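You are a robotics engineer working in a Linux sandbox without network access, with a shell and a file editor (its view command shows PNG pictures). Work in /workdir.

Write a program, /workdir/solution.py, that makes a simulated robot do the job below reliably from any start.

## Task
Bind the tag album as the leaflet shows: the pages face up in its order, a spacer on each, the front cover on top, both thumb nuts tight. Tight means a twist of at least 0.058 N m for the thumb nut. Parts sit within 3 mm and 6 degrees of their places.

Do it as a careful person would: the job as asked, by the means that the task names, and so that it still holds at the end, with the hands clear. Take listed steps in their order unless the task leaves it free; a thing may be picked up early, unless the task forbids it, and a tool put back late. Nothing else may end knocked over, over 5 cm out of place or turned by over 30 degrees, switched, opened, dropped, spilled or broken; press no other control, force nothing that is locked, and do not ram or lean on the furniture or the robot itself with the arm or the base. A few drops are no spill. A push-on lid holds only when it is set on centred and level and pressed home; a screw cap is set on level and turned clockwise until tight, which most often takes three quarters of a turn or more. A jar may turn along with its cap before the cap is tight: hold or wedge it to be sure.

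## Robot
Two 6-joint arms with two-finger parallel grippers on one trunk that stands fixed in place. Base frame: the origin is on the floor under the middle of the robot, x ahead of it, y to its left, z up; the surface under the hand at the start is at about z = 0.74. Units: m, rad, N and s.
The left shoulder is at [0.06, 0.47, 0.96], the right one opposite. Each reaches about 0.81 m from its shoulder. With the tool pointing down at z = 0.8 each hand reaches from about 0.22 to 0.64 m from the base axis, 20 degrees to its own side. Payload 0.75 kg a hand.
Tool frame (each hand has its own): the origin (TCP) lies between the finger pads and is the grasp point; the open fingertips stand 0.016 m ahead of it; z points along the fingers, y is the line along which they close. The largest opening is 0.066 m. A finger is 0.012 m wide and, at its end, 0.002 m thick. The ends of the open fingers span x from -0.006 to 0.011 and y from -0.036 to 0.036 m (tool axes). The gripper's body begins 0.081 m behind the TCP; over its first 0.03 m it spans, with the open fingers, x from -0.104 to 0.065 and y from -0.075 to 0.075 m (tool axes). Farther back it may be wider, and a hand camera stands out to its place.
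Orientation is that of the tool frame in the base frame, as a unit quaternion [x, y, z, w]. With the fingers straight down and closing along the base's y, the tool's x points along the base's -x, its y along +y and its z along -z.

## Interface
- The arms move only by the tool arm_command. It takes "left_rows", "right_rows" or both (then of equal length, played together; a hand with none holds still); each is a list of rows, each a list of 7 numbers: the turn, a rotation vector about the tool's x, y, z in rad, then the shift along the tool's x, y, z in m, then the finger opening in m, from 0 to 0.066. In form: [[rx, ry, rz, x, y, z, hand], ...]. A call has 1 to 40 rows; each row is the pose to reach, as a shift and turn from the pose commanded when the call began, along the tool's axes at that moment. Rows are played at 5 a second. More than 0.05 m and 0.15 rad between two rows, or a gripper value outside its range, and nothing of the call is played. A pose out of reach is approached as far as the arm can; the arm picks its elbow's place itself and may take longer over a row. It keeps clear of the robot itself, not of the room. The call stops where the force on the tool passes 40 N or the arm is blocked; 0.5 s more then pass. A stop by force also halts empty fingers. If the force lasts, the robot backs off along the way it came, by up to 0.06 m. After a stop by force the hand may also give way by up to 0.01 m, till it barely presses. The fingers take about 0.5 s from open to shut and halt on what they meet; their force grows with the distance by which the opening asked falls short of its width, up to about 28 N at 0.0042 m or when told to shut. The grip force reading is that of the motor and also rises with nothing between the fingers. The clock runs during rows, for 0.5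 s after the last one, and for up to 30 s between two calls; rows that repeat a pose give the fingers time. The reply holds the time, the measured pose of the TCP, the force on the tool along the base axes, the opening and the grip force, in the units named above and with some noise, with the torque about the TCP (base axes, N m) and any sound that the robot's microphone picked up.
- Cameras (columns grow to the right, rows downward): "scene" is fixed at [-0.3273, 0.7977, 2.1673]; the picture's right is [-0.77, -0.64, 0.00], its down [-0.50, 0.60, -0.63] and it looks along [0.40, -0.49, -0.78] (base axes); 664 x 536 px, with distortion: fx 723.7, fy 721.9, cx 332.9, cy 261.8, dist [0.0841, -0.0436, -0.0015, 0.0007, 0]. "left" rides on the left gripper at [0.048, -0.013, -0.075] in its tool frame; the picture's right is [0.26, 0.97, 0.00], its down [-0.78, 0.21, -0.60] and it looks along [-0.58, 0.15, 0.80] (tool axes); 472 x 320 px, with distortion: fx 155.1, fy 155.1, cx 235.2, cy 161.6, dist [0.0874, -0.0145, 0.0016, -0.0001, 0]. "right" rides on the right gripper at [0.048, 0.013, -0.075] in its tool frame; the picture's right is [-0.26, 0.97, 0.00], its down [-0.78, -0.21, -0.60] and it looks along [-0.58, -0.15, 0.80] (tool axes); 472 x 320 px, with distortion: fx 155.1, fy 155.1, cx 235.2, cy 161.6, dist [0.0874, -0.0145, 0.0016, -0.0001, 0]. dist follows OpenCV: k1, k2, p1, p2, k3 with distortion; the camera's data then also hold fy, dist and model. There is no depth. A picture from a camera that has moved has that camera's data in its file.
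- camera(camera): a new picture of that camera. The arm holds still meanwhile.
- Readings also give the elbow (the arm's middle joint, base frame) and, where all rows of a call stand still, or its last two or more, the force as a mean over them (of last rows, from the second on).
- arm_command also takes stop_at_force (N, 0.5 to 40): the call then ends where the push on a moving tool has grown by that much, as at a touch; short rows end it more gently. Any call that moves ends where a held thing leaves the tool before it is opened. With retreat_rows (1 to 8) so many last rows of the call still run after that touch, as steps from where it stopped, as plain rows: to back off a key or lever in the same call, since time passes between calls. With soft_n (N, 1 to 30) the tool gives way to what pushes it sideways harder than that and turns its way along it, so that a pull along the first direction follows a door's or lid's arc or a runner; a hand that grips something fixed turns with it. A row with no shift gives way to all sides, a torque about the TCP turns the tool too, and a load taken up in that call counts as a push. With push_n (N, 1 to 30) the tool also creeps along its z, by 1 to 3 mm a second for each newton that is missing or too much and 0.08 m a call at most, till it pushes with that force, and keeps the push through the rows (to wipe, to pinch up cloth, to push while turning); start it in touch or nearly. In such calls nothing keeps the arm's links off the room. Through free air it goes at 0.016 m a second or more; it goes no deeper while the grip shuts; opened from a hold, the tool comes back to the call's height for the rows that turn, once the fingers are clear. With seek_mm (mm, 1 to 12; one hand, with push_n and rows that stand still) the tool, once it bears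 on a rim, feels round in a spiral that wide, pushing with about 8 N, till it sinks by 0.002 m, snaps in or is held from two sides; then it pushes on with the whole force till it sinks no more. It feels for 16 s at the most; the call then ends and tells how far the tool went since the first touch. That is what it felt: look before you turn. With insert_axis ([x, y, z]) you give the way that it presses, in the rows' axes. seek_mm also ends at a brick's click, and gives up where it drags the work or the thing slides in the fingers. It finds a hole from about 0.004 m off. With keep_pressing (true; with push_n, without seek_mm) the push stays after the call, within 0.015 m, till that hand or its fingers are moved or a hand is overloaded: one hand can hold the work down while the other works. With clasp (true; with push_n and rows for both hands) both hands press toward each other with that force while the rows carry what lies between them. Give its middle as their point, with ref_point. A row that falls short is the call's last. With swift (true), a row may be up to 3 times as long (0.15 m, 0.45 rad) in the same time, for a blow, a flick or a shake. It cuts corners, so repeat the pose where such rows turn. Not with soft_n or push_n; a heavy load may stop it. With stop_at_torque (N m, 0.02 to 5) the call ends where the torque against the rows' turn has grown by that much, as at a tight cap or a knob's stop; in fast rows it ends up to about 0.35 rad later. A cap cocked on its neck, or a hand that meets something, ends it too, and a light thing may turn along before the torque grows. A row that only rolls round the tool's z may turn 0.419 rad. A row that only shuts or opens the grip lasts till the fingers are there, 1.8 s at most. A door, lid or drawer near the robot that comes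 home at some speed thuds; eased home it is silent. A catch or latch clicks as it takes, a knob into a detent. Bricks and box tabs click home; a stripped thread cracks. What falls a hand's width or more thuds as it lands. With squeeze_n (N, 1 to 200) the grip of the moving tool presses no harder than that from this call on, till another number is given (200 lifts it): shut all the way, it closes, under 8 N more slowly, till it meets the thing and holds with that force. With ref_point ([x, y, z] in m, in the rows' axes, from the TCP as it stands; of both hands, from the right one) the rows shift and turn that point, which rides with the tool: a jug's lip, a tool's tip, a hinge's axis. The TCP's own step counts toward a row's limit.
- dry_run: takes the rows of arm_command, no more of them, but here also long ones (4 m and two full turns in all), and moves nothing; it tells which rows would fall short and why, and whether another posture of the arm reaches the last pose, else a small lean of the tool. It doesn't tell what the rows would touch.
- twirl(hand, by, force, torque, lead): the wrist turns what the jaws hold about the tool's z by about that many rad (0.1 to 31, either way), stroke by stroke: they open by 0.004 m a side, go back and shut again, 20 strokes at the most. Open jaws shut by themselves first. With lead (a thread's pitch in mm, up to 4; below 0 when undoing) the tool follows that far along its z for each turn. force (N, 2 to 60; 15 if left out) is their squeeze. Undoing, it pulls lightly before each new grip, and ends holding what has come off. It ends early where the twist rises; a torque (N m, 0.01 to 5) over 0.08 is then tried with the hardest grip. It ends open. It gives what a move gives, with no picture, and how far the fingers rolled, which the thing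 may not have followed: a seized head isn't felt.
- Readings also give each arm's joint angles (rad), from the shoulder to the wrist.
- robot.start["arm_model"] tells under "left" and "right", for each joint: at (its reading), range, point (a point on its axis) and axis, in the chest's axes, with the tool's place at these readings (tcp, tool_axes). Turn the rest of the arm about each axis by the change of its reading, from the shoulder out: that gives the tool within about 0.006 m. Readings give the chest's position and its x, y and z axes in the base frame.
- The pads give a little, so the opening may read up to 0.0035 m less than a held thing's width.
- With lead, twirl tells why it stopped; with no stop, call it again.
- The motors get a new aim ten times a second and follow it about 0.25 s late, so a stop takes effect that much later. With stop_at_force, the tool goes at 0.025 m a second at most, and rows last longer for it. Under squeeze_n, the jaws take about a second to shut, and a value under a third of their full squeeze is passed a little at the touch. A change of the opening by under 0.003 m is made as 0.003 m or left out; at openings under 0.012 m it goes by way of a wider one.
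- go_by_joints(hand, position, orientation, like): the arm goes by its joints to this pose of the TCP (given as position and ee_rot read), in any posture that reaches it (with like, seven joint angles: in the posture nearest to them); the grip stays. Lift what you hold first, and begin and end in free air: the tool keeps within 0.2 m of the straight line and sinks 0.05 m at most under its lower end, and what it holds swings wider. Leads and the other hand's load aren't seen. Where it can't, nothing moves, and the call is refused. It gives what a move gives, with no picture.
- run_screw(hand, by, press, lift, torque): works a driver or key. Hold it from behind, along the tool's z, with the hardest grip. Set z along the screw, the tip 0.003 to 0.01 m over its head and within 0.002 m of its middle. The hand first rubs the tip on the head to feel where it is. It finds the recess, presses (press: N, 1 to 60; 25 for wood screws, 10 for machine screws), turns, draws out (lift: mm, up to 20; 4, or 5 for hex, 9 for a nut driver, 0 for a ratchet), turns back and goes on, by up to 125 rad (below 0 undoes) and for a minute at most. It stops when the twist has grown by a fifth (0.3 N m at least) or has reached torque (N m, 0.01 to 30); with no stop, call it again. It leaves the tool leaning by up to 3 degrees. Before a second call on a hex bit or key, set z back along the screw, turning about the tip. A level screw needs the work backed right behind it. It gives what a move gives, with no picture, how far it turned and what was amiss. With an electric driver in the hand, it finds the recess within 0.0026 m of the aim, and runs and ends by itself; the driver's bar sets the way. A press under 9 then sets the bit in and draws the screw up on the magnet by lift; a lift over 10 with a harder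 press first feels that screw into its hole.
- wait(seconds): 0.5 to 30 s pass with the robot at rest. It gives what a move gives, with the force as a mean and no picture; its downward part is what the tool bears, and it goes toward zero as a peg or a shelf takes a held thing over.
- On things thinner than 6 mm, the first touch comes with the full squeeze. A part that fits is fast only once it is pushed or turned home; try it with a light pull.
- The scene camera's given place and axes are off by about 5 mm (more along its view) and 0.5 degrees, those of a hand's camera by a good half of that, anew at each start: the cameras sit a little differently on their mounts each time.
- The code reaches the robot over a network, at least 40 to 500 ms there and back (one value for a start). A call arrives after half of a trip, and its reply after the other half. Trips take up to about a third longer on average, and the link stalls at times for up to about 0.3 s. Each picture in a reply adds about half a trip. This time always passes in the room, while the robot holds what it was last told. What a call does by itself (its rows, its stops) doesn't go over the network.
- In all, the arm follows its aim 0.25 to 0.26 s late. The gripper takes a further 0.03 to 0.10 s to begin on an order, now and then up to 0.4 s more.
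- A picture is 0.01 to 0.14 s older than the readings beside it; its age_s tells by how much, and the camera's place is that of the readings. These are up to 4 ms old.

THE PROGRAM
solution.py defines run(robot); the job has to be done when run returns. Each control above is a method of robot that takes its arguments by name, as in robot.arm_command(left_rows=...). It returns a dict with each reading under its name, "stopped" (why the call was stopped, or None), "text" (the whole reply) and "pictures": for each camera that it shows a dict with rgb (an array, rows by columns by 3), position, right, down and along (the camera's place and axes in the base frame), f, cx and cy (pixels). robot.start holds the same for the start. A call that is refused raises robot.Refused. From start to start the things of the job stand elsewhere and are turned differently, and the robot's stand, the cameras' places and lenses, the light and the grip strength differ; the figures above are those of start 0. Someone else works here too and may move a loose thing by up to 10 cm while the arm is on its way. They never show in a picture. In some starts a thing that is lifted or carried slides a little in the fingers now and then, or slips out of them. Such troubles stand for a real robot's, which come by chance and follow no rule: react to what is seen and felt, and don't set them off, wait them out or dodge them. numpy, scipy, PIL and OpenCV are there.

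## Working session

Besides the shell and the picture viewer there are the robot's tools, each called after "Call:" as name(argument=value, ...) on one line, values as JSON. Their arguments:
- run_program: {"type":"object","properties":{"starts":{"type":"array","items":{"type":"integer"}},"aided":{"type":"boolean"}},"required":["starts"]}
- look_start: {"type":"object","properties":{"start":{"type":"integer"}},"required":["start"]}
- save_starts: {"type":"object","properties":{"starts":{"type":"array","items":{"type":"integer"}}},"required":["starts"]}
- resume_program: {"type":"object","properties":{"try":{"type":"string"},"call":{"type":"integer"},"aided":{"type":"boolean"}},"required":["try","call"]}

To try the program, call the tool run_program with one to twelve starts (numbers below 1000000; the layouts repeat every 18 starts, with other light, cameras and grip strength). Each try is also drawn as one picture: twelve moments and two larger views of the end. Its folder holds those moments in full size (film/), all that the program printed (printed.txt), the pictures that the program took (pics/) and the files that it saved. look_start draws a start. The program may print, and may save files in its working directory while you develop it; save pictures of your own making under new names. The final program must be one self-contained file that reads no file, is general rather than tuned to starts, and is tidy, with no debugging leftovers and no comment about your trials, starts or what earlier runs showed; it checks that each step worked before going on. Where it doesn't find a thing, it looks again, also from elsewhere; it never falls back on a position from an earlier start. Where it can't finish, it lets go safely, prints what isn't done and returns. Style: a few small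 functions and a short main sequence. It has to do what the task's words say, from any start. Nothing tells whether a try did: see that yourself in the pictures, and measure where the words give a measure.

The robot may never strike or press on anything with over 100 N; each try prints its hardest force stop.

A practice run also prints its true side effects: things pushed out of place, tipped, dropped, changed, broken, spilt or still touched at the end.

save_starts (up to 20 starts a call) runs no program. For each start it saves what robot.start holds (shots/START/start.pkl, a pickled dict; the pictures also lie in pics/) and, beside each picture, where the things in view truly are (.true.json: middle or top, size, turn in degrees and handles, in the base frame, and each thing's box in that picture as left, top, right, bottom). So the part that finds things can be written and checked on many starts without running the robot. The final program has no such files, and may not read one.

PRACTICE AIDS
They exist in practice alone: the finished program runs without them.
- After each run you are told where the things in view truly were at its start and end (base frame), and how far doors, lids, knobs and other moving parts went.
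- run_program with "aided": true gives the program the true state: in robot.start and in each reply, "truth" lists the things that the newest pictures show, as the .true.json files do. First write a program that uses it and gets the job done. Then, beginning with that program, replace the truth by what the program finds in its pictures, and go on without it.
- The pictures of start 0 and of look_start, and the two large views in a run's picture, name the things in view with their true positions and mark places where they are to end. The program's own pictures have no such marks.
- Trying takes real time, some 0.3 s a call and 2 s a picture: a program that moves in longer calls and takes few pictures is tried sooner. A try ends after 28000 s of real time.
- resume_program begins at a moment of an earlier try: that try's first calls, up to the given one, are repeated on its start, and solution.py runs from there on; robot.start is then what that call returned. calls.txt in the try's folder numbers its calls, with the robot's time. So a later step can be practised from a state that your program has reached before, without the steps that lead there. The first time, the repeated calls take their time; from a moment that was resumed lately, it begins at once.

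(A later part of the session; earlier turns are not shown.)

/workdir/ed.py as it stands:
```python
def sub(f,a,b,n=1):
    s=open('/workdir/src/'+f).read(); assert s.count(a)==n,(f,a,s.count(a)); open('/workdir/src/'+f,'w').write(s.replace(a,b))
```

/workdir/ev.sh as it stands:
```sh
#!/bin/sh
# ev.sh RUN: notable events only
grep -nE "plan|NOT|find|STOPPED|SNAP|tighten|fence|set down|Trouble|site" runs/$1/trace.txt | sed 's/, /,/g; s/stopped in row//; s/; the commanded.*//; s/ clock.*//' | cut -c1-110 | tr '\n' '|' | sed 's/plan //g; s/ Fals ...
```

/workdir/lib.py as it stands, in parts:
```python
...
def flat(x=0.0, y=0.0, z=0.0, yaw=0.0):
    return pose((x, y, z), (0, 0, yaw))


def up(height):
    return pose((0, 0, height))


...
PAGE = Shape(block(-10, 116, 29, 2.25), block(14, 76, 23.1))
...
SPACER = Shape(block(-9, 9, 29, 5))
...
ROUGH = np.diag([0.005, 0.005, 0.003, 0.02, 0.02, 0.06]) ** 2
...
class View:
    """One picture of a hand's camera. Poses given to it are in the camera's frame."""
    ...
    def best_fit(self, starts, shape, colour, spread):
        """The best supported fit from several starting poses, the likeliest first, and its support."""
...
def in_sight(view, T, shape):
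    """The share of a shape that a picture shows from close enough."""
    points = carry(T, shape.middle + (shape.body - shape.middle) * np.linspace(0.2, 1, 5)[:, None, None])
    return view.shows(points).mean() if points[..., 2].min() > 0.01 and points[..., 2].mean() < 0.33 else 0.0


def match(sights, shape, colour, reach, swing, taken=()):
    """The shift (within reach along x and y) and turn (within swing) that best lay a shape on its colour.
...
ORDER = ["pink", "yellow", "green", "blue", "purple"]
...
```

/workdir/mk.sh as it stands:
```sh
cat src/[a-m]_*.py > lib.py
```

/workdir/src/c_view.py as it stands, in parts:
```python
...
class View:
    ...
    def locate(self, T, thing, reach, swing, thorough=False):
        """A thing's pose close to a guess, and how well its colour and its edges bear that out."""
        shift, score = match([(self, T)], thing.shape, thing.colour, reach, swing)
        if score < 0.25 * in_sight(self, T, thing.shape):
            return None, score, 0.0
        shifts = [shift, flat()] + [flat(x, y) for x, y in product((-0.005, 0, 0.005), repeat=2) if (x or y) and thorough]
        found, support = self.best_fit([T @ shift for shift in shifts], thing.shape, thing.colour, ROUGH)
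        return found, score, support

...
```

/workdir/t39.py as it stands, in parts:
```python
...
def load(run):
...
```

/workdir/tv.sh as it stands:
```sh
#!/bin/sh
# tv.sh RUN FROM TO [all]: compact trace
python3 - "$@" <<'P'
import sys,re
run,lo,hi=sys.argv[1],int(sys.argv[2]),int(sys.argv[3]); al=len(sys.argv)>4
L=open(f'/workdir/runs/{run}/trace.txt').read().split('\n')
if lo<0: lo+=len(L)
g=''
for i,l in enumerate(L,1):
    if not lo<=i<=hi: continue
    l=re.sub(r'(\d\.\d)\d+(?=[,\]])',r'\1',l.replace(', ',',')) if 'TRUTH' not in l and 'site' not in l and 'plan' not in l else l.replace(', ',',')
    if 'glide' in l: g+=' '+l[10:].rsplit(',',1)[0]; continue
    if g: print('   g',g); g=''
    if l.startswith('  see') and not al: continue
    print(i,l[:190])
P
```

```bash
cd /workdir; cat src/d_arm.py src/f_survey.py; cat t54.py
```

```text
# ---------------------------------------------------------------- the arms

JOINTS, STEERING = [0, 1, 3, 4, 5, 6], [0, 1, 4, 5]
DROOP = np.array([0, -12, 4, 0, -4, 0]) * 1e-3
FRICTION = np.array([2.5, 17, 8.5, 3, 3.5, 3.5]) * 1e-3
DOWN = np.diag([-1.0, 1, -1, 1])
OPEN, TRUNK = 0.066, 0.14
# errors of an arm: joint zeros, sag under its weight, local remainder, camera mount
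ERRORS = np.r_[0.02, 0.02, 0.02, 0.04, 0.04, 0.05, 0.04, 0.04, 0.05, [0.0012] * 3, [0.005] * 3, [0.004] * 3, [0.005] * 3]
LOCAL = slice(9, 15)


class Trouble(Exception):
    """A step that cannot be done."""


class Arm:
    """Joint readings on one side, true poses on the other, and the errors that lie between them."""

    def __init__(self, robot, side, errors):
        self.robot, self.side, self.errors = robot, side, errors
        start, model = robot.start, robot.start["arm_model"][side]
        self.rest, self.limits, self.axes, self.points = (np.array(model[key])[JOINTS]
                                                          for key in ("at", "range", "axis", "point"))
        self.points += start["chest position"]
        self.axes /= norm(self.axes, axis=1)[:, None]
        self.tool = pose(np.add(model["tcp"], start["chest position"]),
                         Rotation.from_matrix(np.transpose(model["tool_axes"])).as_rotvec())
        self.lead, self.friction, self.grip, self.load = DROOP.copy(), FRICTION.copy(), OPEN, None
        self.read(start)
        shot = start["pictures"][side]
        lens = pose(shot["position"], Rotation.from_matrix(np.c_[shot["right"], shot["down"], shot["along"]]).as_rotvec())
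        self.lens = inv(self.forward(self.q)) @ lens

    def forward(self, q):
        T = np.eye(4)
        for axis, point, angle in zip(self.axes, self.points, q - self.rest):
            joint = pose(turn=axis * angle)
            joint[:3, 3] = point - joint[:3, :3] @ point
            T = T @ joint
        return T @ self.tool

    def hand(self, q=None, errors=None):
        """True pose of the tool."""
        q, e = self.q if q is None else q, self.errors if errors is None else errors
        upper, fore, tool = np.sin(np.cumsum(q[[1, 2, 4]]) + (0.2, 0, 0)) * (0.3, 0.3, 0.2)
        bend = e[:6].copy()
        bend[[1, 2, 4]] += e[6:9] * (upper + 0.6 * fore + 0.25 * tool - 0.35, fore + 0.4 * tool - 0.25, tool)
        T = self.forward(q + bend)
        return pose(T[:3, 3] + e[9:12], e[12:15]) @ pose(-T[:3, 3]) @ T

    def mount(self, errors=None):
        e = self.errors if errors is None else errors
        return pose(e[15:18]) @ self.lens @ pose(turn=e[18:21])

    def before(self, errors=None):
        """Turns poses in the room into poses before the camera."""
        return inv(self.hand(errors=errors) @ self.mount(errors))

    def held(self):
        """Pose of the held thing in the tool's frame. It is kept as the camera saw it."""
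        return self.mount() @ self.load

    def solve(self, goal, q, model=None):
        model, q = model or self.hand, np.array(q, float)
        for _ in range(25):
            miss, J = slope(lambda d: twist(inv(goal) @ model(q + d)), 6)
            step = np.linalg.solve(J.T @ J + 1e-7 * np.eye(6), J.T @ miss)
            q -= step / max(1, 2 * np.abs(step).max())
            if np.abs(miss).max() < 1e-3:
                break
        return q

    def reading(self, key):
        return self.reply[f"{self.side}_{key}"]

    def read(self, reply):
        self.reply = reply
        told = pose(self.reading("position"), Rotation.from_quat(self.reading("ee_rot")).as_rotvec())
        self.q = self.solve(told, np.array(self.reading("joint angles"))[JOINTS], self.forward)
        self.width = self.reading("width")

    def plan(self, goal, spare=0.0):
        """Joint readings for a true pose, or None if it is out of reach or leaves less to spare at the limits."""
        wrist = carry(goal, np.array([0, 0, -0.2])) - self.points[1]
        if norm(wrist) > 0.612 - 0.06 * spare or carry(goal, PALM)[:, 0].min() < TRUNK + 0.05 * spare:
            return None
        bearing = np.arctan2(wrist[1], wrist[0]) * self.axes[0, 2]
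        seed = np.array([bearing, 0.5, 1.5, 0, 1.1, 0])
        seed[5] = -heading(inv(self.hand(seed)) @ goal)
        q = self.solve(goal, seed)
        q[5] = (q[5] + np.pi) % (2 * np.pi) - np.pi
        inside = (np.minimum(q - self.limits[:, 0], self.limits[:, 1] - q) > 0.04 + 0.4 * spare).all()
        return q if inside and q[2] > 0.35 + spare and q[4] > 0.1 + spare and norm(twist(inv(goal) @ self.hand(q))) < 1e-3 else None

    def eased(self, goal):
        """Joint readings for a true pose, with the tool leaning a little where it must, or None."""
        across = np.cross((0, 0, 1), goal[:3, 3] - self.points[1])
        tips = carry(goal, TIPS)
        for lean in (0, -0.04, 0.04, -0.08, 0.08, -0.15, 0.15):
            q = self.plan(pose(tips, lean * across / norm(across)) @ pose(-tips) @ goal)
            if q is not None:
                return q
        return None

    def command(self, rows, **options):
        reply = self.robot.arm_command(**{self.side + "_rows": [[*map(float, row), self.grip] for row in rows]}, **options)
        self.read(reply)
        return reply["stopped"]

    def drive(self, path, pace=0.004):
        """Follows joint readings. Before a joint sets off, its aim takes up the friction that it has to overcome."""
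        start, last, lead, way = self.q, self.q, self.lead, np.zeros(6)
        band = self.friction * (1, 0.4 + 0.85 * np.sin(path[-1][1] + 0.2), 1, 1, 1, 1)
        aims = [last + lead]
        for q in path:
            moving = np.abs(q - last) > 4e-4
            way = np.where(moving, np.sign(q - last), way)
            lead, before, last = np.where(moving, DROOP + way * band, lead), last, np.where(moving, q, last)
            for aim in [before + lead, last + lead][len(aims) > 1:]:
                step = twist(inv(self.forward(aims[-1])) @ self.forward(aim))
                rows = max(norm(step[:3]) / min(0.045, 1.5 * pace), norm(step[3:]) / 0.14)
                aims += list(np.linspace(aims[-1], aim, 2 + int(rows))[1:])
        aims += aims[-1:] * 2
        for first in range(0, len(aims) - 1, 30):
            base = inv(self.forward(aims[first]))
            stopped = self.command([np.roll(twist(base @ self.forward(aim)), 3) for aim in aims[first + 1:first + 31]])
            if stopped:
                self.lead = DROOP.copy()
                return stopped
        turned = (way * (self.lead - DROOP) < 0) & (np.abs(last - start) < 0.1)
        self.friction = np.clip(self.friction + 0.15 * turned * way * (last - self.q), FRICTION * 0.4, FRICTION * 1.8)
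        moved = way * (self.q - start) > 1e-3
        self.lead = np.where(moved, lead, np.clip(aims[-1] - self.q, DROOP - band, DROOP + band))
        return None

    def move(self, goal, pace=0.025):
        """Takes the tool to a true pose along a straight line, slowing down towards the end."""
        here, end = self.hand()[:3, 3], self.eased(goal)
        if end is None:
            raise Trouble(f"the {self.side} hand cannot reach {goal[:3, 3].round(3)}")
        goal = self.hand(end)
        length = norm(goal[:3, 3] - here) + 1e-6
        longest, shares = min(pace / length, 0.12 / (np.abs(end - self.q).max() + 1e-6)), [1.0]
        while shares[0] > 0:
            shares.insert(0, shares[0] - min(longest, 0.003 / length + 0.7 * (1 - shares[0])))
        path = []
        for share in shares[1:]:
            q = self.q + share * (end - self.q)
            T = self.hand(q)
            T[:3, 3] = here + share * (goal[:3, 3] - here)
            path.append(self.solve(T, q))
        return self.drive(path, min(pace, 0.004 + length / 4))

    def miss(self, goal, held, q=None):
        """How far something held is from a level goal: along the room's axes, and about the vertical."""
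        T = self.hand(q) @ held
        return np.r_[T[:3, 3] - goal[:3, 3], heading(T @ inv(goal))]

    def sink(self, goal, held, depth):
        """A short step down that steers towards the line over a goal. The elbow, which sticks, is left alone."""
        miss, J = slope(lambda d: self.miss(goal, held, self.q + d), 6)
        step = np.zeros(6)
        step[STEERING] = np.linalg.solve(J[:, STEERING], -np.r_[0.65 * miss[:2], depth, 0.5 * miss[3]])
        return self.drive([self.q + step])

    def glide(self, goal, held, depth, within=0.003):
        """Sinks until something held is that far below a goal or goes no deeper. Astray, it does not pass the goal."""
        stalls = 0
        for _ in range(30):
            miss = self.miss(goal, held)
            note('   glide', miss * 1e3)
            if miss[2] < -depth or stalls > 2 or self.reading("wrist_force")[2] > 10:
                return
            if norm(miss[:2]) > within and 0 < miss[2] < 0.004:
                self.sink(goal, held, -0.004 * (miss[2] < 1.2 * MM))
            else:
                self.sink(goal, held, min(0.0025, miss[2] + depth + 0.0012))
                stalls = stalls + 1 if miss[2] - 0.5 * MM < self.miss(goal, held)[2] < 0.003 else 0

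    def relax(self):
        """Aims at the middle of the joints' dead bands, where the arm does not creep."""
        step = twist(inv(self.forward(self.q + self.lead)) @ self.forward(self.q + DROOP))
        self.command([np.roll(step, 3)] * 2)
        self.lead = DROOP.copy()

    def holding(self):
        return self.load is not None and self.width > MM

    def fingers_to(self, opening, squeeze=12):
        self.grip = opening
        self.command(np.zeros((3, 6)), squeeze_n=squeeze)


# ---------------------------------------------------------------- finding the parts

ORDER = ["pink", "yellow", "green", "blue", "purple"]
PARKED = (0.36, 0.34, 0.93, 0)
LOOKOUTS = [(0.33, 0.25, 0.92, 0), (0.47, 0.28, 0.90, 0), (0.45, 0.33, 0.90, -1.57), (0.48, 0.20, 0.89, -1.57),
            (0.42, 0.16, 0.90, 1.2), (0.41, 0.07, 0.90, 0), (0.31, 0.11, 0.90, -1.57)]


def over(arm, x, y, z, yaw):
    """A pose with the fingers down, given for the left arm and mirrored for the right."""
    side = np.sign(arm.points[0, 1])
    return flat(x, y * side, z, yaw * side) @ DOWN


def park(arm):
    rise(arm, 0.87)
    arm.move(over(arm, *PARKED), pace=0.04)


def rise(arm, height):
    here = arm.hand()
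    if here[2, 3] < height - 0.005:
        arm.move(pose((0, 0, height - here[2, 3])) @ here)


def survey(world):
    """Pictures from several places teach the arms' errors; a second pass over them then finds all parts."""
    sights = []
    for arm in world.arms:
        park(arm)
    for arm in world.arms:
        for lookout in LOOKOUTS:
            arm.move(over(arm, *lookout), pace=0.04)
            sights.append((arm, arm.reply, world.robot.camera(camera=arm.side)["pictures"][arm.side]))
        park(arm)
    learn(world, sights)


def map_table(world):
    """The parts mark out the two boards, with the table's edge before them and the leaflet's drawings behind."""
    corners = np.concatenate([carry(thing.pose, thing.shape.body) for thing in world.loose()] + [np.zeros((0, 3))])
    world.boards = [corners[side * corners[:, 1] > 0] for side in (1, -1)]
    if not all(len(board) > 7 for board in world.boards):
        raise Trouble("the parts are nowhere to be seen")
    world.edge, world.leaflet = corners[:, 0].min() - 0.02, corners[:, 0].max() + 0.055


def learn(world, sights):
    now = [arm.reply for arm in world.arms]
    pages = [thing for thing in world.things if thing.shape is PAGE]
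    for wanted, reach in ((pages, 0.04), (world.things, 0.015)):
        views = []
        for arm, reply, shot in sights:
            arm.read(reply)
            views.append((world.view(arm, shot), arm.before()))
        world.forget()
        for thing in wanted:
            level = {NUT: BOARD, BACK: TABLE}.get(thing.shape, RISER)
            world.search(views, thing, [level], reach=(0.22, 0.16 if thing.shape is BACK else 0.5), slack=reach)
        for arm in world.arms:
            world.see_fingers(arm, [shot for taker, _, shot in sights if taker is arm])
        for arm, reply, shot in sights:
            arm.read(reply)
            view = world.view(arm, shot)
            for thing in wanted:
                if thing.pose is not None:
                    world.see(arm, view, thing, reach, 0.2, steady=True)
        map_table(world)
    for arm, reply in zip(world.arms, now):
        arm.read(reply)


def find(world, thing):
    """Searches anew for a thing that is not where it was, from one lookout after another."""
    if thing is world.album:
        thing = [layer for layer in world.stack if layer.shape is not SPACER][-1]
    last = thing.where()
    lookouts = [(arm, over(arm, *lookout)) for arm in world.arms for lookout in LOOKOUTS]
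    if last is not None:
        middle = carry(last, thing.shape.middle)
        above = [flat(max(middle[0] - back, 0.26), middle[1], 0.91) @ DOWN for back in (0.04, 0.13)]
        lookouts += [(arm, tool) for arm in world.arms for tool in above if arm.plan(tool, 0.2) is not None]
        lookouts.sort(key=lambda pair: norm(carry(pair[1], np.array([-0.04, 0, 0.16])) - middle))
    thing.base.pose = None
    lying = thing.base is world.album
    levels = [TABLE + BACK.thick + thing.height - thing.shape.thick] if lying else [TABLE, BOARD, RISER]
    for arm, lookout in lookouts:
        make_way(world, arm)
        arm.grip = OPEN
        arm.move(lookout, pace=0.04)
        view = world.view(arm)
        see_others(world, arm, view)
        if world.album.pose is not None:
            view.screen(carry(arm.before() @ world.album.pose, BOOK))
        found = world.search([(view, arm.before())], thing, levels, lookout[:2, 3], 0.22, doubt=LYING if lying else STRAYED)
        note('find', thing.name, found, world.score)
        if found and world.see(arm, view, thing):
            return
        thing.base.pose = None
    raise Trouble(f"the {thing.name} is nowhere to be seen")


def make_way(world, arm):
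    """Parks the other arm and lifts this one clear of everything."""
    for other in world.arms:
        if other is not arm and norm(other.hand()[:3, 3] - over(other, *PARKED)[:3, 3]) > 0.03:
            park(other)
    rise(arm, 0.84)


def see_others(world, arm, view, but=None):
    for thing in world.loose():
        if thing is not but:
            world.see(arm, view, thing, 0.005, 0.06, steady=True)


def parts():
    """All parts in the order in which they are bound."""
    things = [Thing("back cover", BACK, "teal")]
    for colour in ORDER:
        things += [Thing(colour + " page", PAGE, colour), Thing("spacer", SPACER, "brown")]
    return things + [Thing("front cover", FRONT, "teal")] + [Thing("thumb nut", NUT, "nut") for _ in range(2)]
"""benchmark of locate under perturbed guesses"""
import sys,pickle,glob,time,numpy as np,collections
from lib import *
import lib
def shape_of(pieces):
    return [s for s in (PAGE,FRONT,BACK,SPACER,NUT) if s.body.shape==pieces[0][0].shape and np.allclose(s.body,pieces[0][0]) and len(s.pieces)==len(pieces)][0]
def cases():
    rng=np.random.default_rng(0); C=[]
    for f in sorted(glob.glob('runs/043_*/fits.pkl')):
        per=collections.defaultdict(list)
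        for tag,rgb,last,n in pickle.load(open(f,'rb')):
            if last is None or tag in('held','posts') or last[2].mean()<(0.8 if 'nut' not in tag else 0.6): continue
            s=shape_of(last[6]); k=('top-' if tag=='top' else '')+{PAGE:'page',FRONT:'front',BACK:'back',SPACER:'spacer',NUT:'nut'}[s]+('-hid' if len(last[8])>2 else '')
            per[k].append((k,f[5:16],n,rgb,last[5],[PAGE,FRONT,BACK,SPACER,NUT].index(s),last[7],last[8],last[9]))
        for k,v in per.items(): C+=[v[i] for i in rng.permutation(len(v))[:3]]
    return C
if __name__=='__main__':
    if sys.argv[1]=='make': pickle.dump(cases(),open('cases.pkl','wb')); sys.exit()
    if len(sys.argv)>2: exec(open(sys.argv[2]).read())
    C=pickle.load(open('cases.pkl','rb')); rng=np.random.default_rng(1); R=collections.defaultdict(lambda:np.zeros(3,int)); t0=time.time(); sg=float(sys.argv[1])
    for k,run,n,rgb,T,si,colour,screens,shot in C:
        v=View(dict(shot,rgb=rgb)); v.screens=list(screens); s=[PAGE,FRONT,BACK,SPACER,NUT][si]
        for _ in range(2):
            G=T@nudge(rng.normal(size=6)*(sg*MM,sg*MM,0.0007,0.003,0.003,0.01*sg))
            found,score,sup=v.locate(G,Thing('',s,colour),0.012,0.12,True)
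            if sup<0.55: R[k][1]+=1; continue
            p=np.array([0,0,0.]); a,b=v.pixels(carry(found,s.body)),v.pixels(carry(T,s.body)); vis=v.shows(carry(T,s.body),0)
            d=(norm(a.mean(0)-b.mean(0)) if s is NUT else norm(a-b,axis=1)[vis].max() if vis.any() else norm((inv(T)@found)[:2,3])*1e3)
            R[k][0 if d<2.5 else 2]+=1
    print(' '.join(f'{k}:{x[0]}/{x[1]}/{x[2]}' for k,x in sorted(R.items())),'ALL ok/fail/wrong',sum(R.values()),round(time.time()-t0))
```

```bash
cd /workdir; cat > t58.py <<'EOF'
"""scores of wrong hypotheses: a spacer on a bare page; a spacer on the empty table beside a real one"""
import pickle,numpy as np
from lib import *
C=pickle.load(open('cases.pkl','rb')); rng=np.random.default_rng(1)
out={'on page':[], 'beside':[], 'true':[], 'page on spacer':[]}
for k,run,n,rgb,T,si,colour,screens,shot in C:
    v=View(dict(shot,rgb=rgb)); v.screens=list(screens)
    def test(G,s,c,key):
        sh=in_sight(v,G,s)
        if sh<0.09: return
        shift,score=match([(v,G)],s,c,0.012,0.12)
        sup=v.best_fit([G@shift,G],s,c,ROUGH)[1]
        out[key].append((score/sh,sup))
    if k.startswith('top-page'): test(T@up(0.005),SPACER,'brown','on page')
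    if k.startswith('top-spacer'): test(T@up(0.00225),PAGE,ORDER[rng.integers(5)],'page on spacer')
    if k.startswith('spacer'):
        test(T,SPACER,'brown','true')
        for x,y in((0.0,0.07),(0,-0.07),(-0.045,0)): test(T@flat(x,y),SPACER,'brown','beside')
for k,a in out.items():
    a=np.array(a); print(k,len(a),'score pct',np.percentile(a[:,0],[0,10,50,90,100]).round(2),'pass .25',((a[:,0]>.25)&(a[:,1]>.55)).sum(),'pass .12',((a[:,0]>.12)&(a[:,1]>.55)).sum(),'pass .12 sup>.7',((a[:,0]>.12)&(a[:,1]>.7)).sum())
EOF
sh mk.sh; python3 t58.py 2>&1 | tail; ./ev.sh 046_start240 2>&1 | tail -20
```

```text
on page 68 score pct [0.01 0.03 0.06 0.11 0.18] pass .25 0 pass .12 5 pass .12 sup>.7 2
beside 99 score pct [0.   0.01 0.09 0.54 0.88] pass .25 8 pass .12 8 pass .12 sup>.7 0
true 33 score pct [0.46 0.66 0.73 0.8  0.83] pass .25 33 pass .12 33 pass .12 sup>.7 33
page on spacer 61 score pct [0.01 0.02 0.14 0.27 0.62] pass .25 8 pass .12 35 pass .12 sup>.7 33
1:SNAP survey log 32|2:site [0.37,-0.05,0.74,0.0,0.0,1.5]|3:back cover right 0.01 [0.12,0.12,-1.57]|29:set down back cover True|32:SNAP laid log 61|34:pink page left 0.06 [0.0,0.15,0.0]|79:SNAP 0 log 107|81:spacer left 0.06 [0.0,0.3,0.0]|127:SNAP 1 log 152|129:yellow page right 0.06 [0.0,0.0,0.0]|171:SNAP 2 log 195|173:spacer right 0.06 [0.0,0.3,0.0]|217:SNAP 3 log 239|219:green page left 0.06 [0.0,0.0,0.0]|297:SNAP 4 log 312|299:spacer left 0.06 [0.0,0.3,0.0]|340:SNAP 5 log 351|342:blue page right 0.06 [0.0,0.0,0.0]|384:SNAP 6 log 393|386:spacer right 0.06 [0.0,0.3,0.0]|430:SNAP 7 log 434|432:purple page left 0.06 [0.0,0.0,0.0]|474:SNAP 8 log 476|476:spacer left 0.02 [-0.35,-0.35,-1.54] [0.47,0.05,0.74,0.0,0.0,0.09]|502:set down spacer True|503:spacer left 0.06 [-0.24,0.0,3.13]|506:find spacer True 0.56|507:spacer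 left 0.06 [-0.24,0.0,3.13]|511:find spacer True 0.55|512:spacer left 0.06 [-0.24,0.0,3.13]|516:find spacer True 0.57|517:spacer left 0.06 [-0.24,0.0,3.13]|521:find spacer True 0.56|522:spacer left 0.06 [-0.24,0.0,3.13]|526:find spacer True 0.56|527:spacer left 0.06 [-0.24,0.0,3.13]|531:find spacer True 0.56|532:spacer left 0.06 [-0.24,0.0,3.13]|536:find spacer True 0.57|547:    raise Trouble(f"the {thing.name} cannot be picked up")|548:lib.Trouble: the spacer cannot be picked up|
```

```bash
cd /workdir; python3 - <<'EOF'
from ed import sub
sub('c_view.py', """        if score < 0.25 * in_sight(self, T, thing.shape):
            return None, score, 0.0
""", """        needed = 0.08 if thing.base is thing else 0.25  # on the stack, colour alone tells one layer from the next
        if score < needed * in_sight(self, T, thing.shape):
            return None, score, 0.0
""")
EOF
sh mk.sh; cat main_dev.py; ./tv.sh 046_start232 1 2000 2>&1 | grep -n "tighten" | head; ls runs/046_start232 | head -30
```

```text
import sys
sys.path.insert(0,'/workdir')
from dev import *
from lib import *
def run(robot):
    robot=Logged(robot); W=None; t0=time.process_time()
    try:
        W=World(robot,parts()); survey(W); snap(W,'survey')
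        lay_out(W,LEANS[:1]); snap(W,'laid'); tr(robot)
        T=W.things
        for i,t in enumerate(T[1:12]):
            add_layer(W,t); snap(W,i); tr(robot)
        for i in (12,13):
            fasten(W,T[i]); snap(W,i); tr(robot)
        even_up(W); tr(robot)
        print('DONE')
    except Exception: note(traceback.format_exc()); print(traceback.format_exc()[-150:])
    try: withdraw(W)
    except Exception: print(traceback.format_exc()[-150:])
    print('cpu',round(time.process_time()-t0)); robot.save()
320:757 tighten -0.02 25
389:886 tighten 0.02 29
399:914 tighten -0.02 1
calls.txt
film
film.png
fits.pkl
log.pkl
pics
printed.txt
snap_0.pkl
snap_1.pkl
snap_10.pkl
snap_12.pkl
snap_13.pkl
snap_2.pkl
snap_3.pkl
snap_4.pkl
snap_5.pkl
snap_6.pkl
snap_7.pkl
snap_8.pkl
snap_9.pkl
snap_laid.pkl
snap_survey.pkl
solution.py
trace.txt
```

```bash
cd /workdir; ls shots; ls shots/0 shots/0/pics; python3 -c "
import json;d=json.load(open('shots/0/pics/000_scene.true.json'));print(json.dumps(d)[:2500])"
```

```text
0
1
10
1000
101
11
12
123456
13
14
15
16
17
18
19
2
222
23
3
345
4
40
5
5003
6
7
77
77777
8
9
shots/0:
pics
start.pkl

shots/0/pics:
000_left.json
000_left.png
000_left.true.json
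000_right.json
000_right.png
000_right.true.json
000_scene.json
000_scene.png
000_scene.true.json
{"time_s": 0.0, "things": [{"name": "back cover", "centre": [0.538, 0.015, 0.767], "size": [0.135, 0.058, 0.054], "yaw": -88.0, "tilt": 0, "foot_top_z": [0.74, 0.794], "box": [241, 254, 273, 285]}, {"name": "album page", "centre": [0.561, 0.307, 0.76], "size": [0.135, 0.058, 0.007], "yaw": -87.0, "tilt": 0, "foot_top_z": [0.756, 0.763], "box": [144, 303, 200, 355]}, {"name": "spine spacer", "centre": [0.369, 0.165, 0.758], "size": [0.018, 0.058, 0.005], "yaw": -87.0, "tilt": 0, "foot_top_z": [0.756, 0.761]}, {"name": "album page", "centre": [0.375, -0.33, 0.76], "size": [0.135, 0.058, 0.007], "yaw": -90.0, "tilt": 0, "foot_top_z": [0.756, 0.763], "box": [376, 193, 422, 231]}, {"name": "spine spacer", "centre": [0.469, 0.171, 0.758], "size": [0.018, 0.058, 0.005], "yaw": -87.0, "tilt": 0, "foot_top_z": [0.756, 0.761], "box": [232, 302, 247, 318]}, {"name": "album page", "centre": [0.362, 0.295, 0.76], "size": [0.135, 0.058, 0.007], "yaw": -87.0, "tilt": 0, "foot_top_z": [0.756, 0.763], "box": [209, 350, 259, 401]}, {"name": "spine spacer", "centre": [0.569, 0.177, 0.758], "size": [0.018, 0.058, 0.005], "yaw": -87.0, "tilt": 0, "foot_top_z": [0.756, 0.761], "box": [200, 283, 223, 300]}, {"name": "album page", "centre": [0.475, -0.33, 0.76], "size": [0.135, 0.058, 0.007], "yaw": -90.0, "tilt": 0, "foot_top_z": [0.756, 0.763], "box": [347, 179, 392, 213]}, {"name": "spine spacer", "centre": [0.375, -0.2, 0.758], "size": [0.018, 0.058, 0.005], "yaw": -90.0, "tilt": 0, "foot_top_z": [0.756, 0.761], "box": [359, 232, 381, 247]}, {"name": "album page", "centre": [0.462, 0.301, 0.76], "size": [0.135, 0.058, 0.007], "yaw": -87.0, "tilt": 0, "foot_top_z": [0.756, 0.763], "box": [176, 325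, 235, 378]}, {"name": "spine spacer", "centre": [0.475, -0.2, 0.758], "size": [0.018, 0.058, 0.005], "yaw": -90.0, "tilt": 0, "foot_top_z": [0.756, 0.761], "box": [330, 214, 351, 228]}, {"name": "front cover", "centre": [0.575, -0.33, 0.757], "size": [0.135, 0.058, 0.003], "yaw": -90.0, "tilt": 0, "foot_top_z": [0.756, 0.759], "box": [318, 160, 359, 196]}, {"name": "thumb nut", "centre": [0.55, -0.205, 0.755], "size": [0.018, 0.018, 0.014], "yaw": 90.0, "tilt": 0, "foot_top_z": [0.748, 0.761], "box": [316, 204, 323, 211]}, {"name": "thumb nut", "centre": [0.602, -0.205, 0.755], "size": [0.018, 0.018, 0.014], "yaw": 90.0, "tilt": 0, "foot_top_z": [0.748, 0.761]}, {"name": "page board", "centre": [0.464, 0.266, 0.748], "size": [0.24, 0.3, 0.016], "yaw": -87.0, "tilt": 0, "foot_top_z": 
```

```bash
cd /workdir; cat > t59.py <<'EOF'
import json,glob,cv2,numpy as np
tiles=[]
for s in range(18):
    d=json.load(open(f'shots/{s}/pics/000_scene.true.json'))
    names=[t['name'] for t in d['things']]
    L=[t for t in d['things'] if 'leaflet' in t['name']]
    if s==0: print(names)
    im=cv2.imread(f'shots/{s}/pics/000_scene.png')
    if not L or 'box' not in L[0]: print(s,'none',L); tiles.append(np.zeros((200,260,3),np.uint8)); continue
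    l,t,r,b=L[0]['box']; cx,cy=(l+r)//2,(t+b)//2
    c=cv2.getRectSubPix(im,(104,80),(cx,cy)); tiles.append(cv2.resize(c,(260,200),interpolation=cv2.INTER_CUBIC))
cv2.imwrite('v/a.png',np.vstack([np.hstack(tiles[i:i+6]) for i in (0,6,12)]))
EOF
python3 t59.py 2>&1 | tail -5
```

```text
13 none []
14 none []
15 none []
16 none []
17 none []
```

View /workdir/v/a.png

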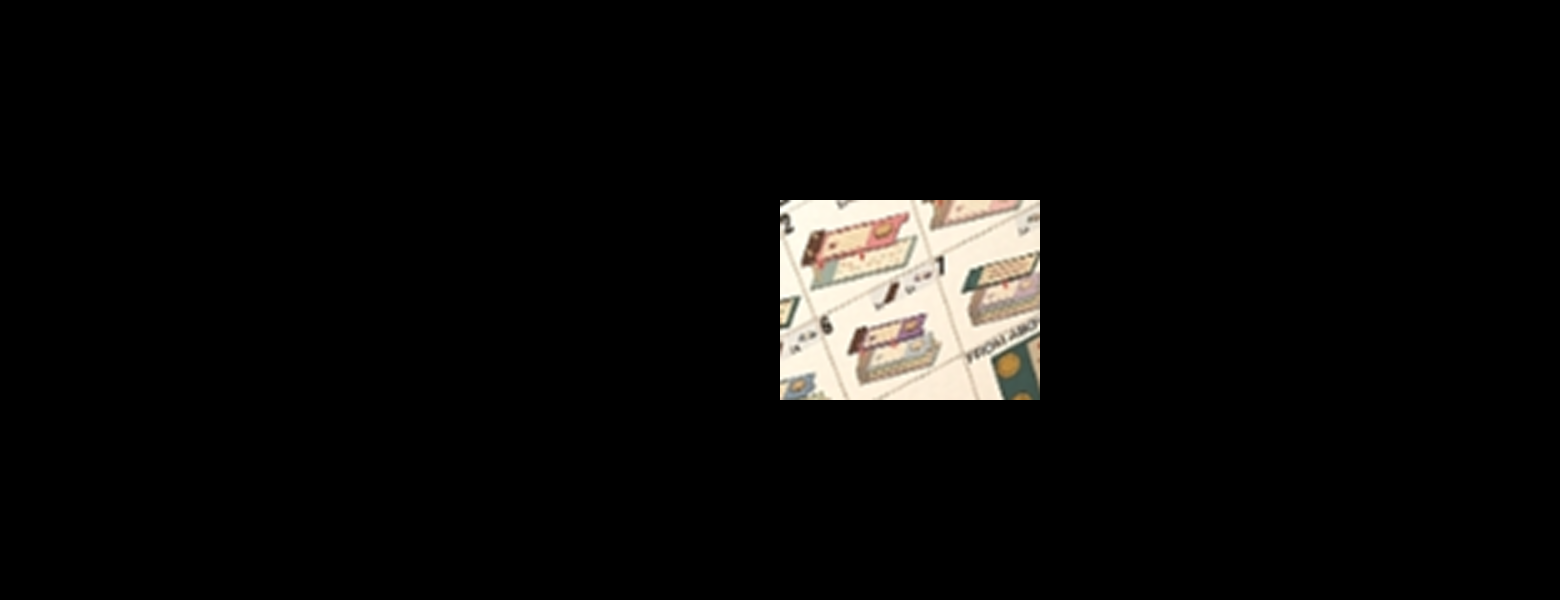

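```bash
cd /workdir; cat > t59.py <<'EOF'
import json,glob,cv2,numpy as np,pickle,sys
tiles=[]
for s in range(18):
    shot=pickle.load(open(f'shots/{s}/start.pkl','rb'))['pictures']['scene']
    R=np.c_[shot['right'],shot['down'],shot['along']]; p=np.array(shot['position'])
    y,x=np.meshgrid(np.linspace(0.33,-0.33,390),np.linspace(1.02,0.62,236))
    P=(np.stack([x,y,0*x+0.741],-1)-p)@R
    K=np.array([[shot['f'],0,shot['cx']],[0,shot['fy'],shot['cy']],[0,0,1.]])
    uv=cv2.projectPoints(P.reshape(-1,3),np.zeros(3),np.zeros(3),K,np.array(shot['dist'],float))[0].reshape(236,390,2).astype(np.float32)
    im=cv2.remap(np.ascontiguousarray(shot['rgb'][...,::-1]),uv[...,0],uv[...,1],cv2.INTER_CUBIC)
    cv2.putText(im,str(s),(3,20),0,0.7,(0,0,255),2); tiles.append(im)
tiles+=[0*tiles[0]]*2
cv2.imwrite('v/a.png',np.vstack([np.hstack(tiles[i:i+4]) for i in range(0,20,4)]))
EOF
python3 t59.py 2>&1 | tail -5
```

```text
(no output)
```

View /workdir/v/a.png

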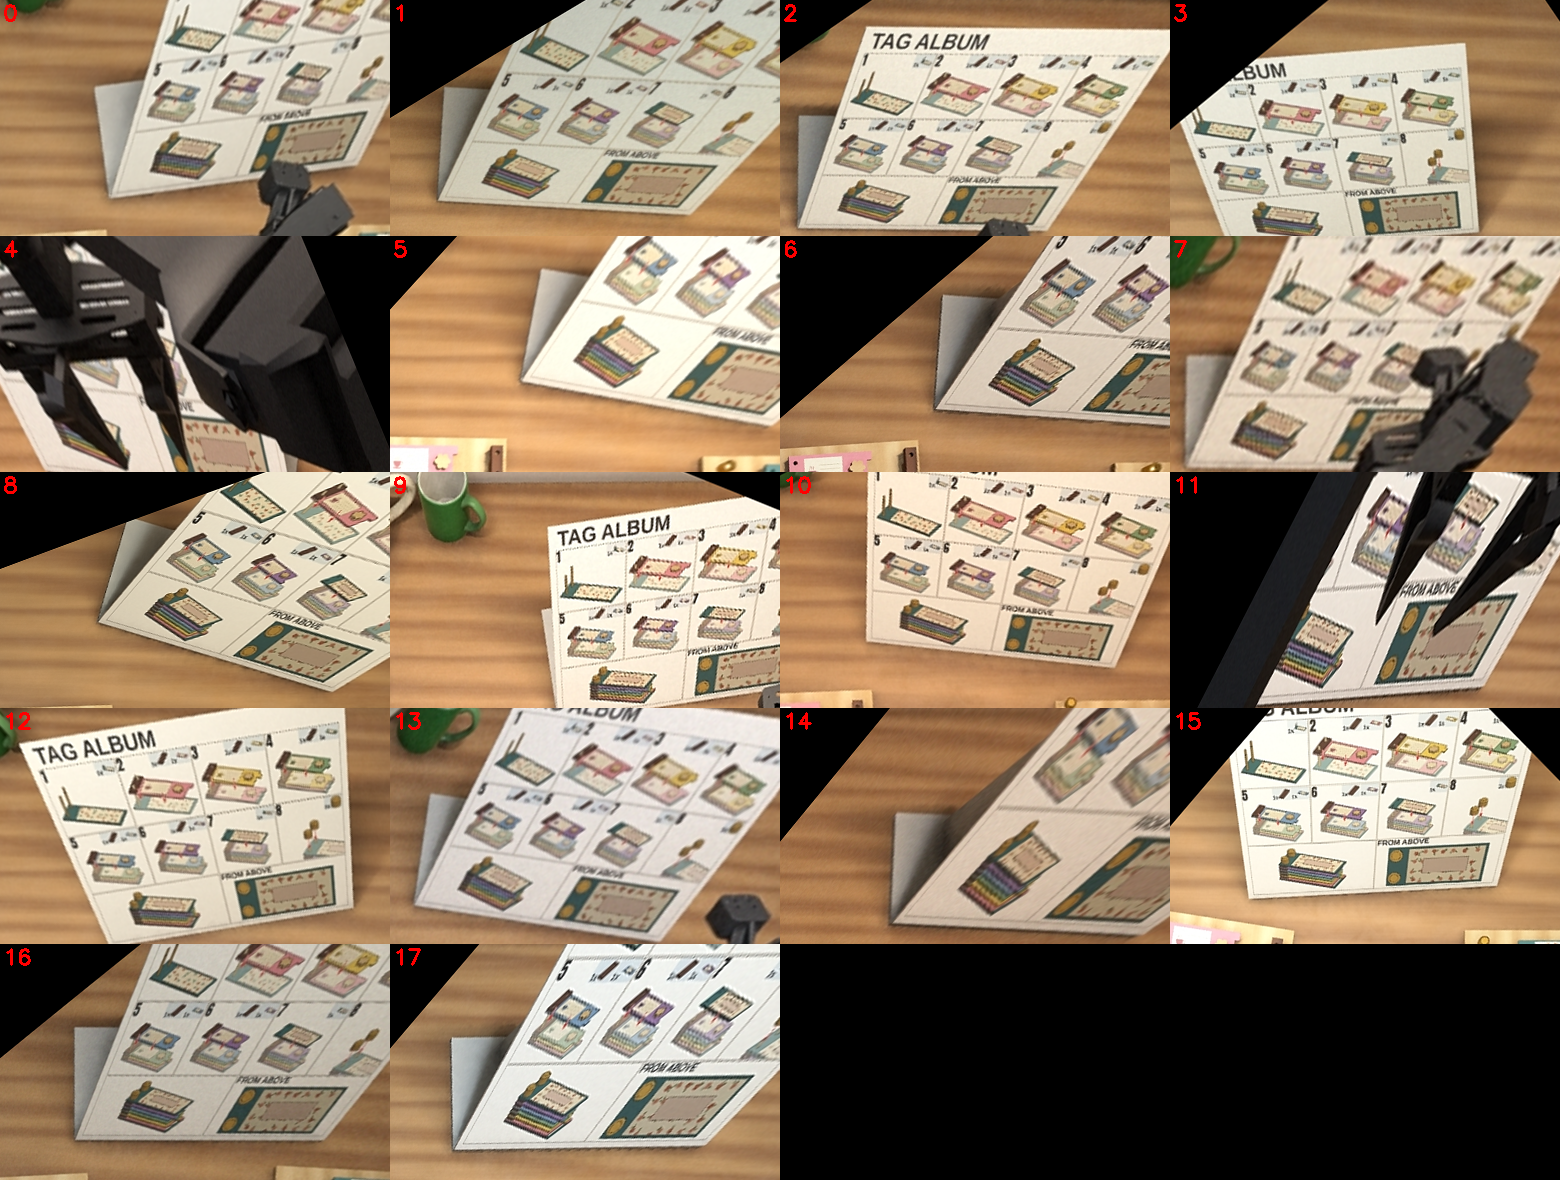

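```bash
cd /workdir; sh mk.sh; cp main_dev.py solution.py
```

```text
(no output)
```

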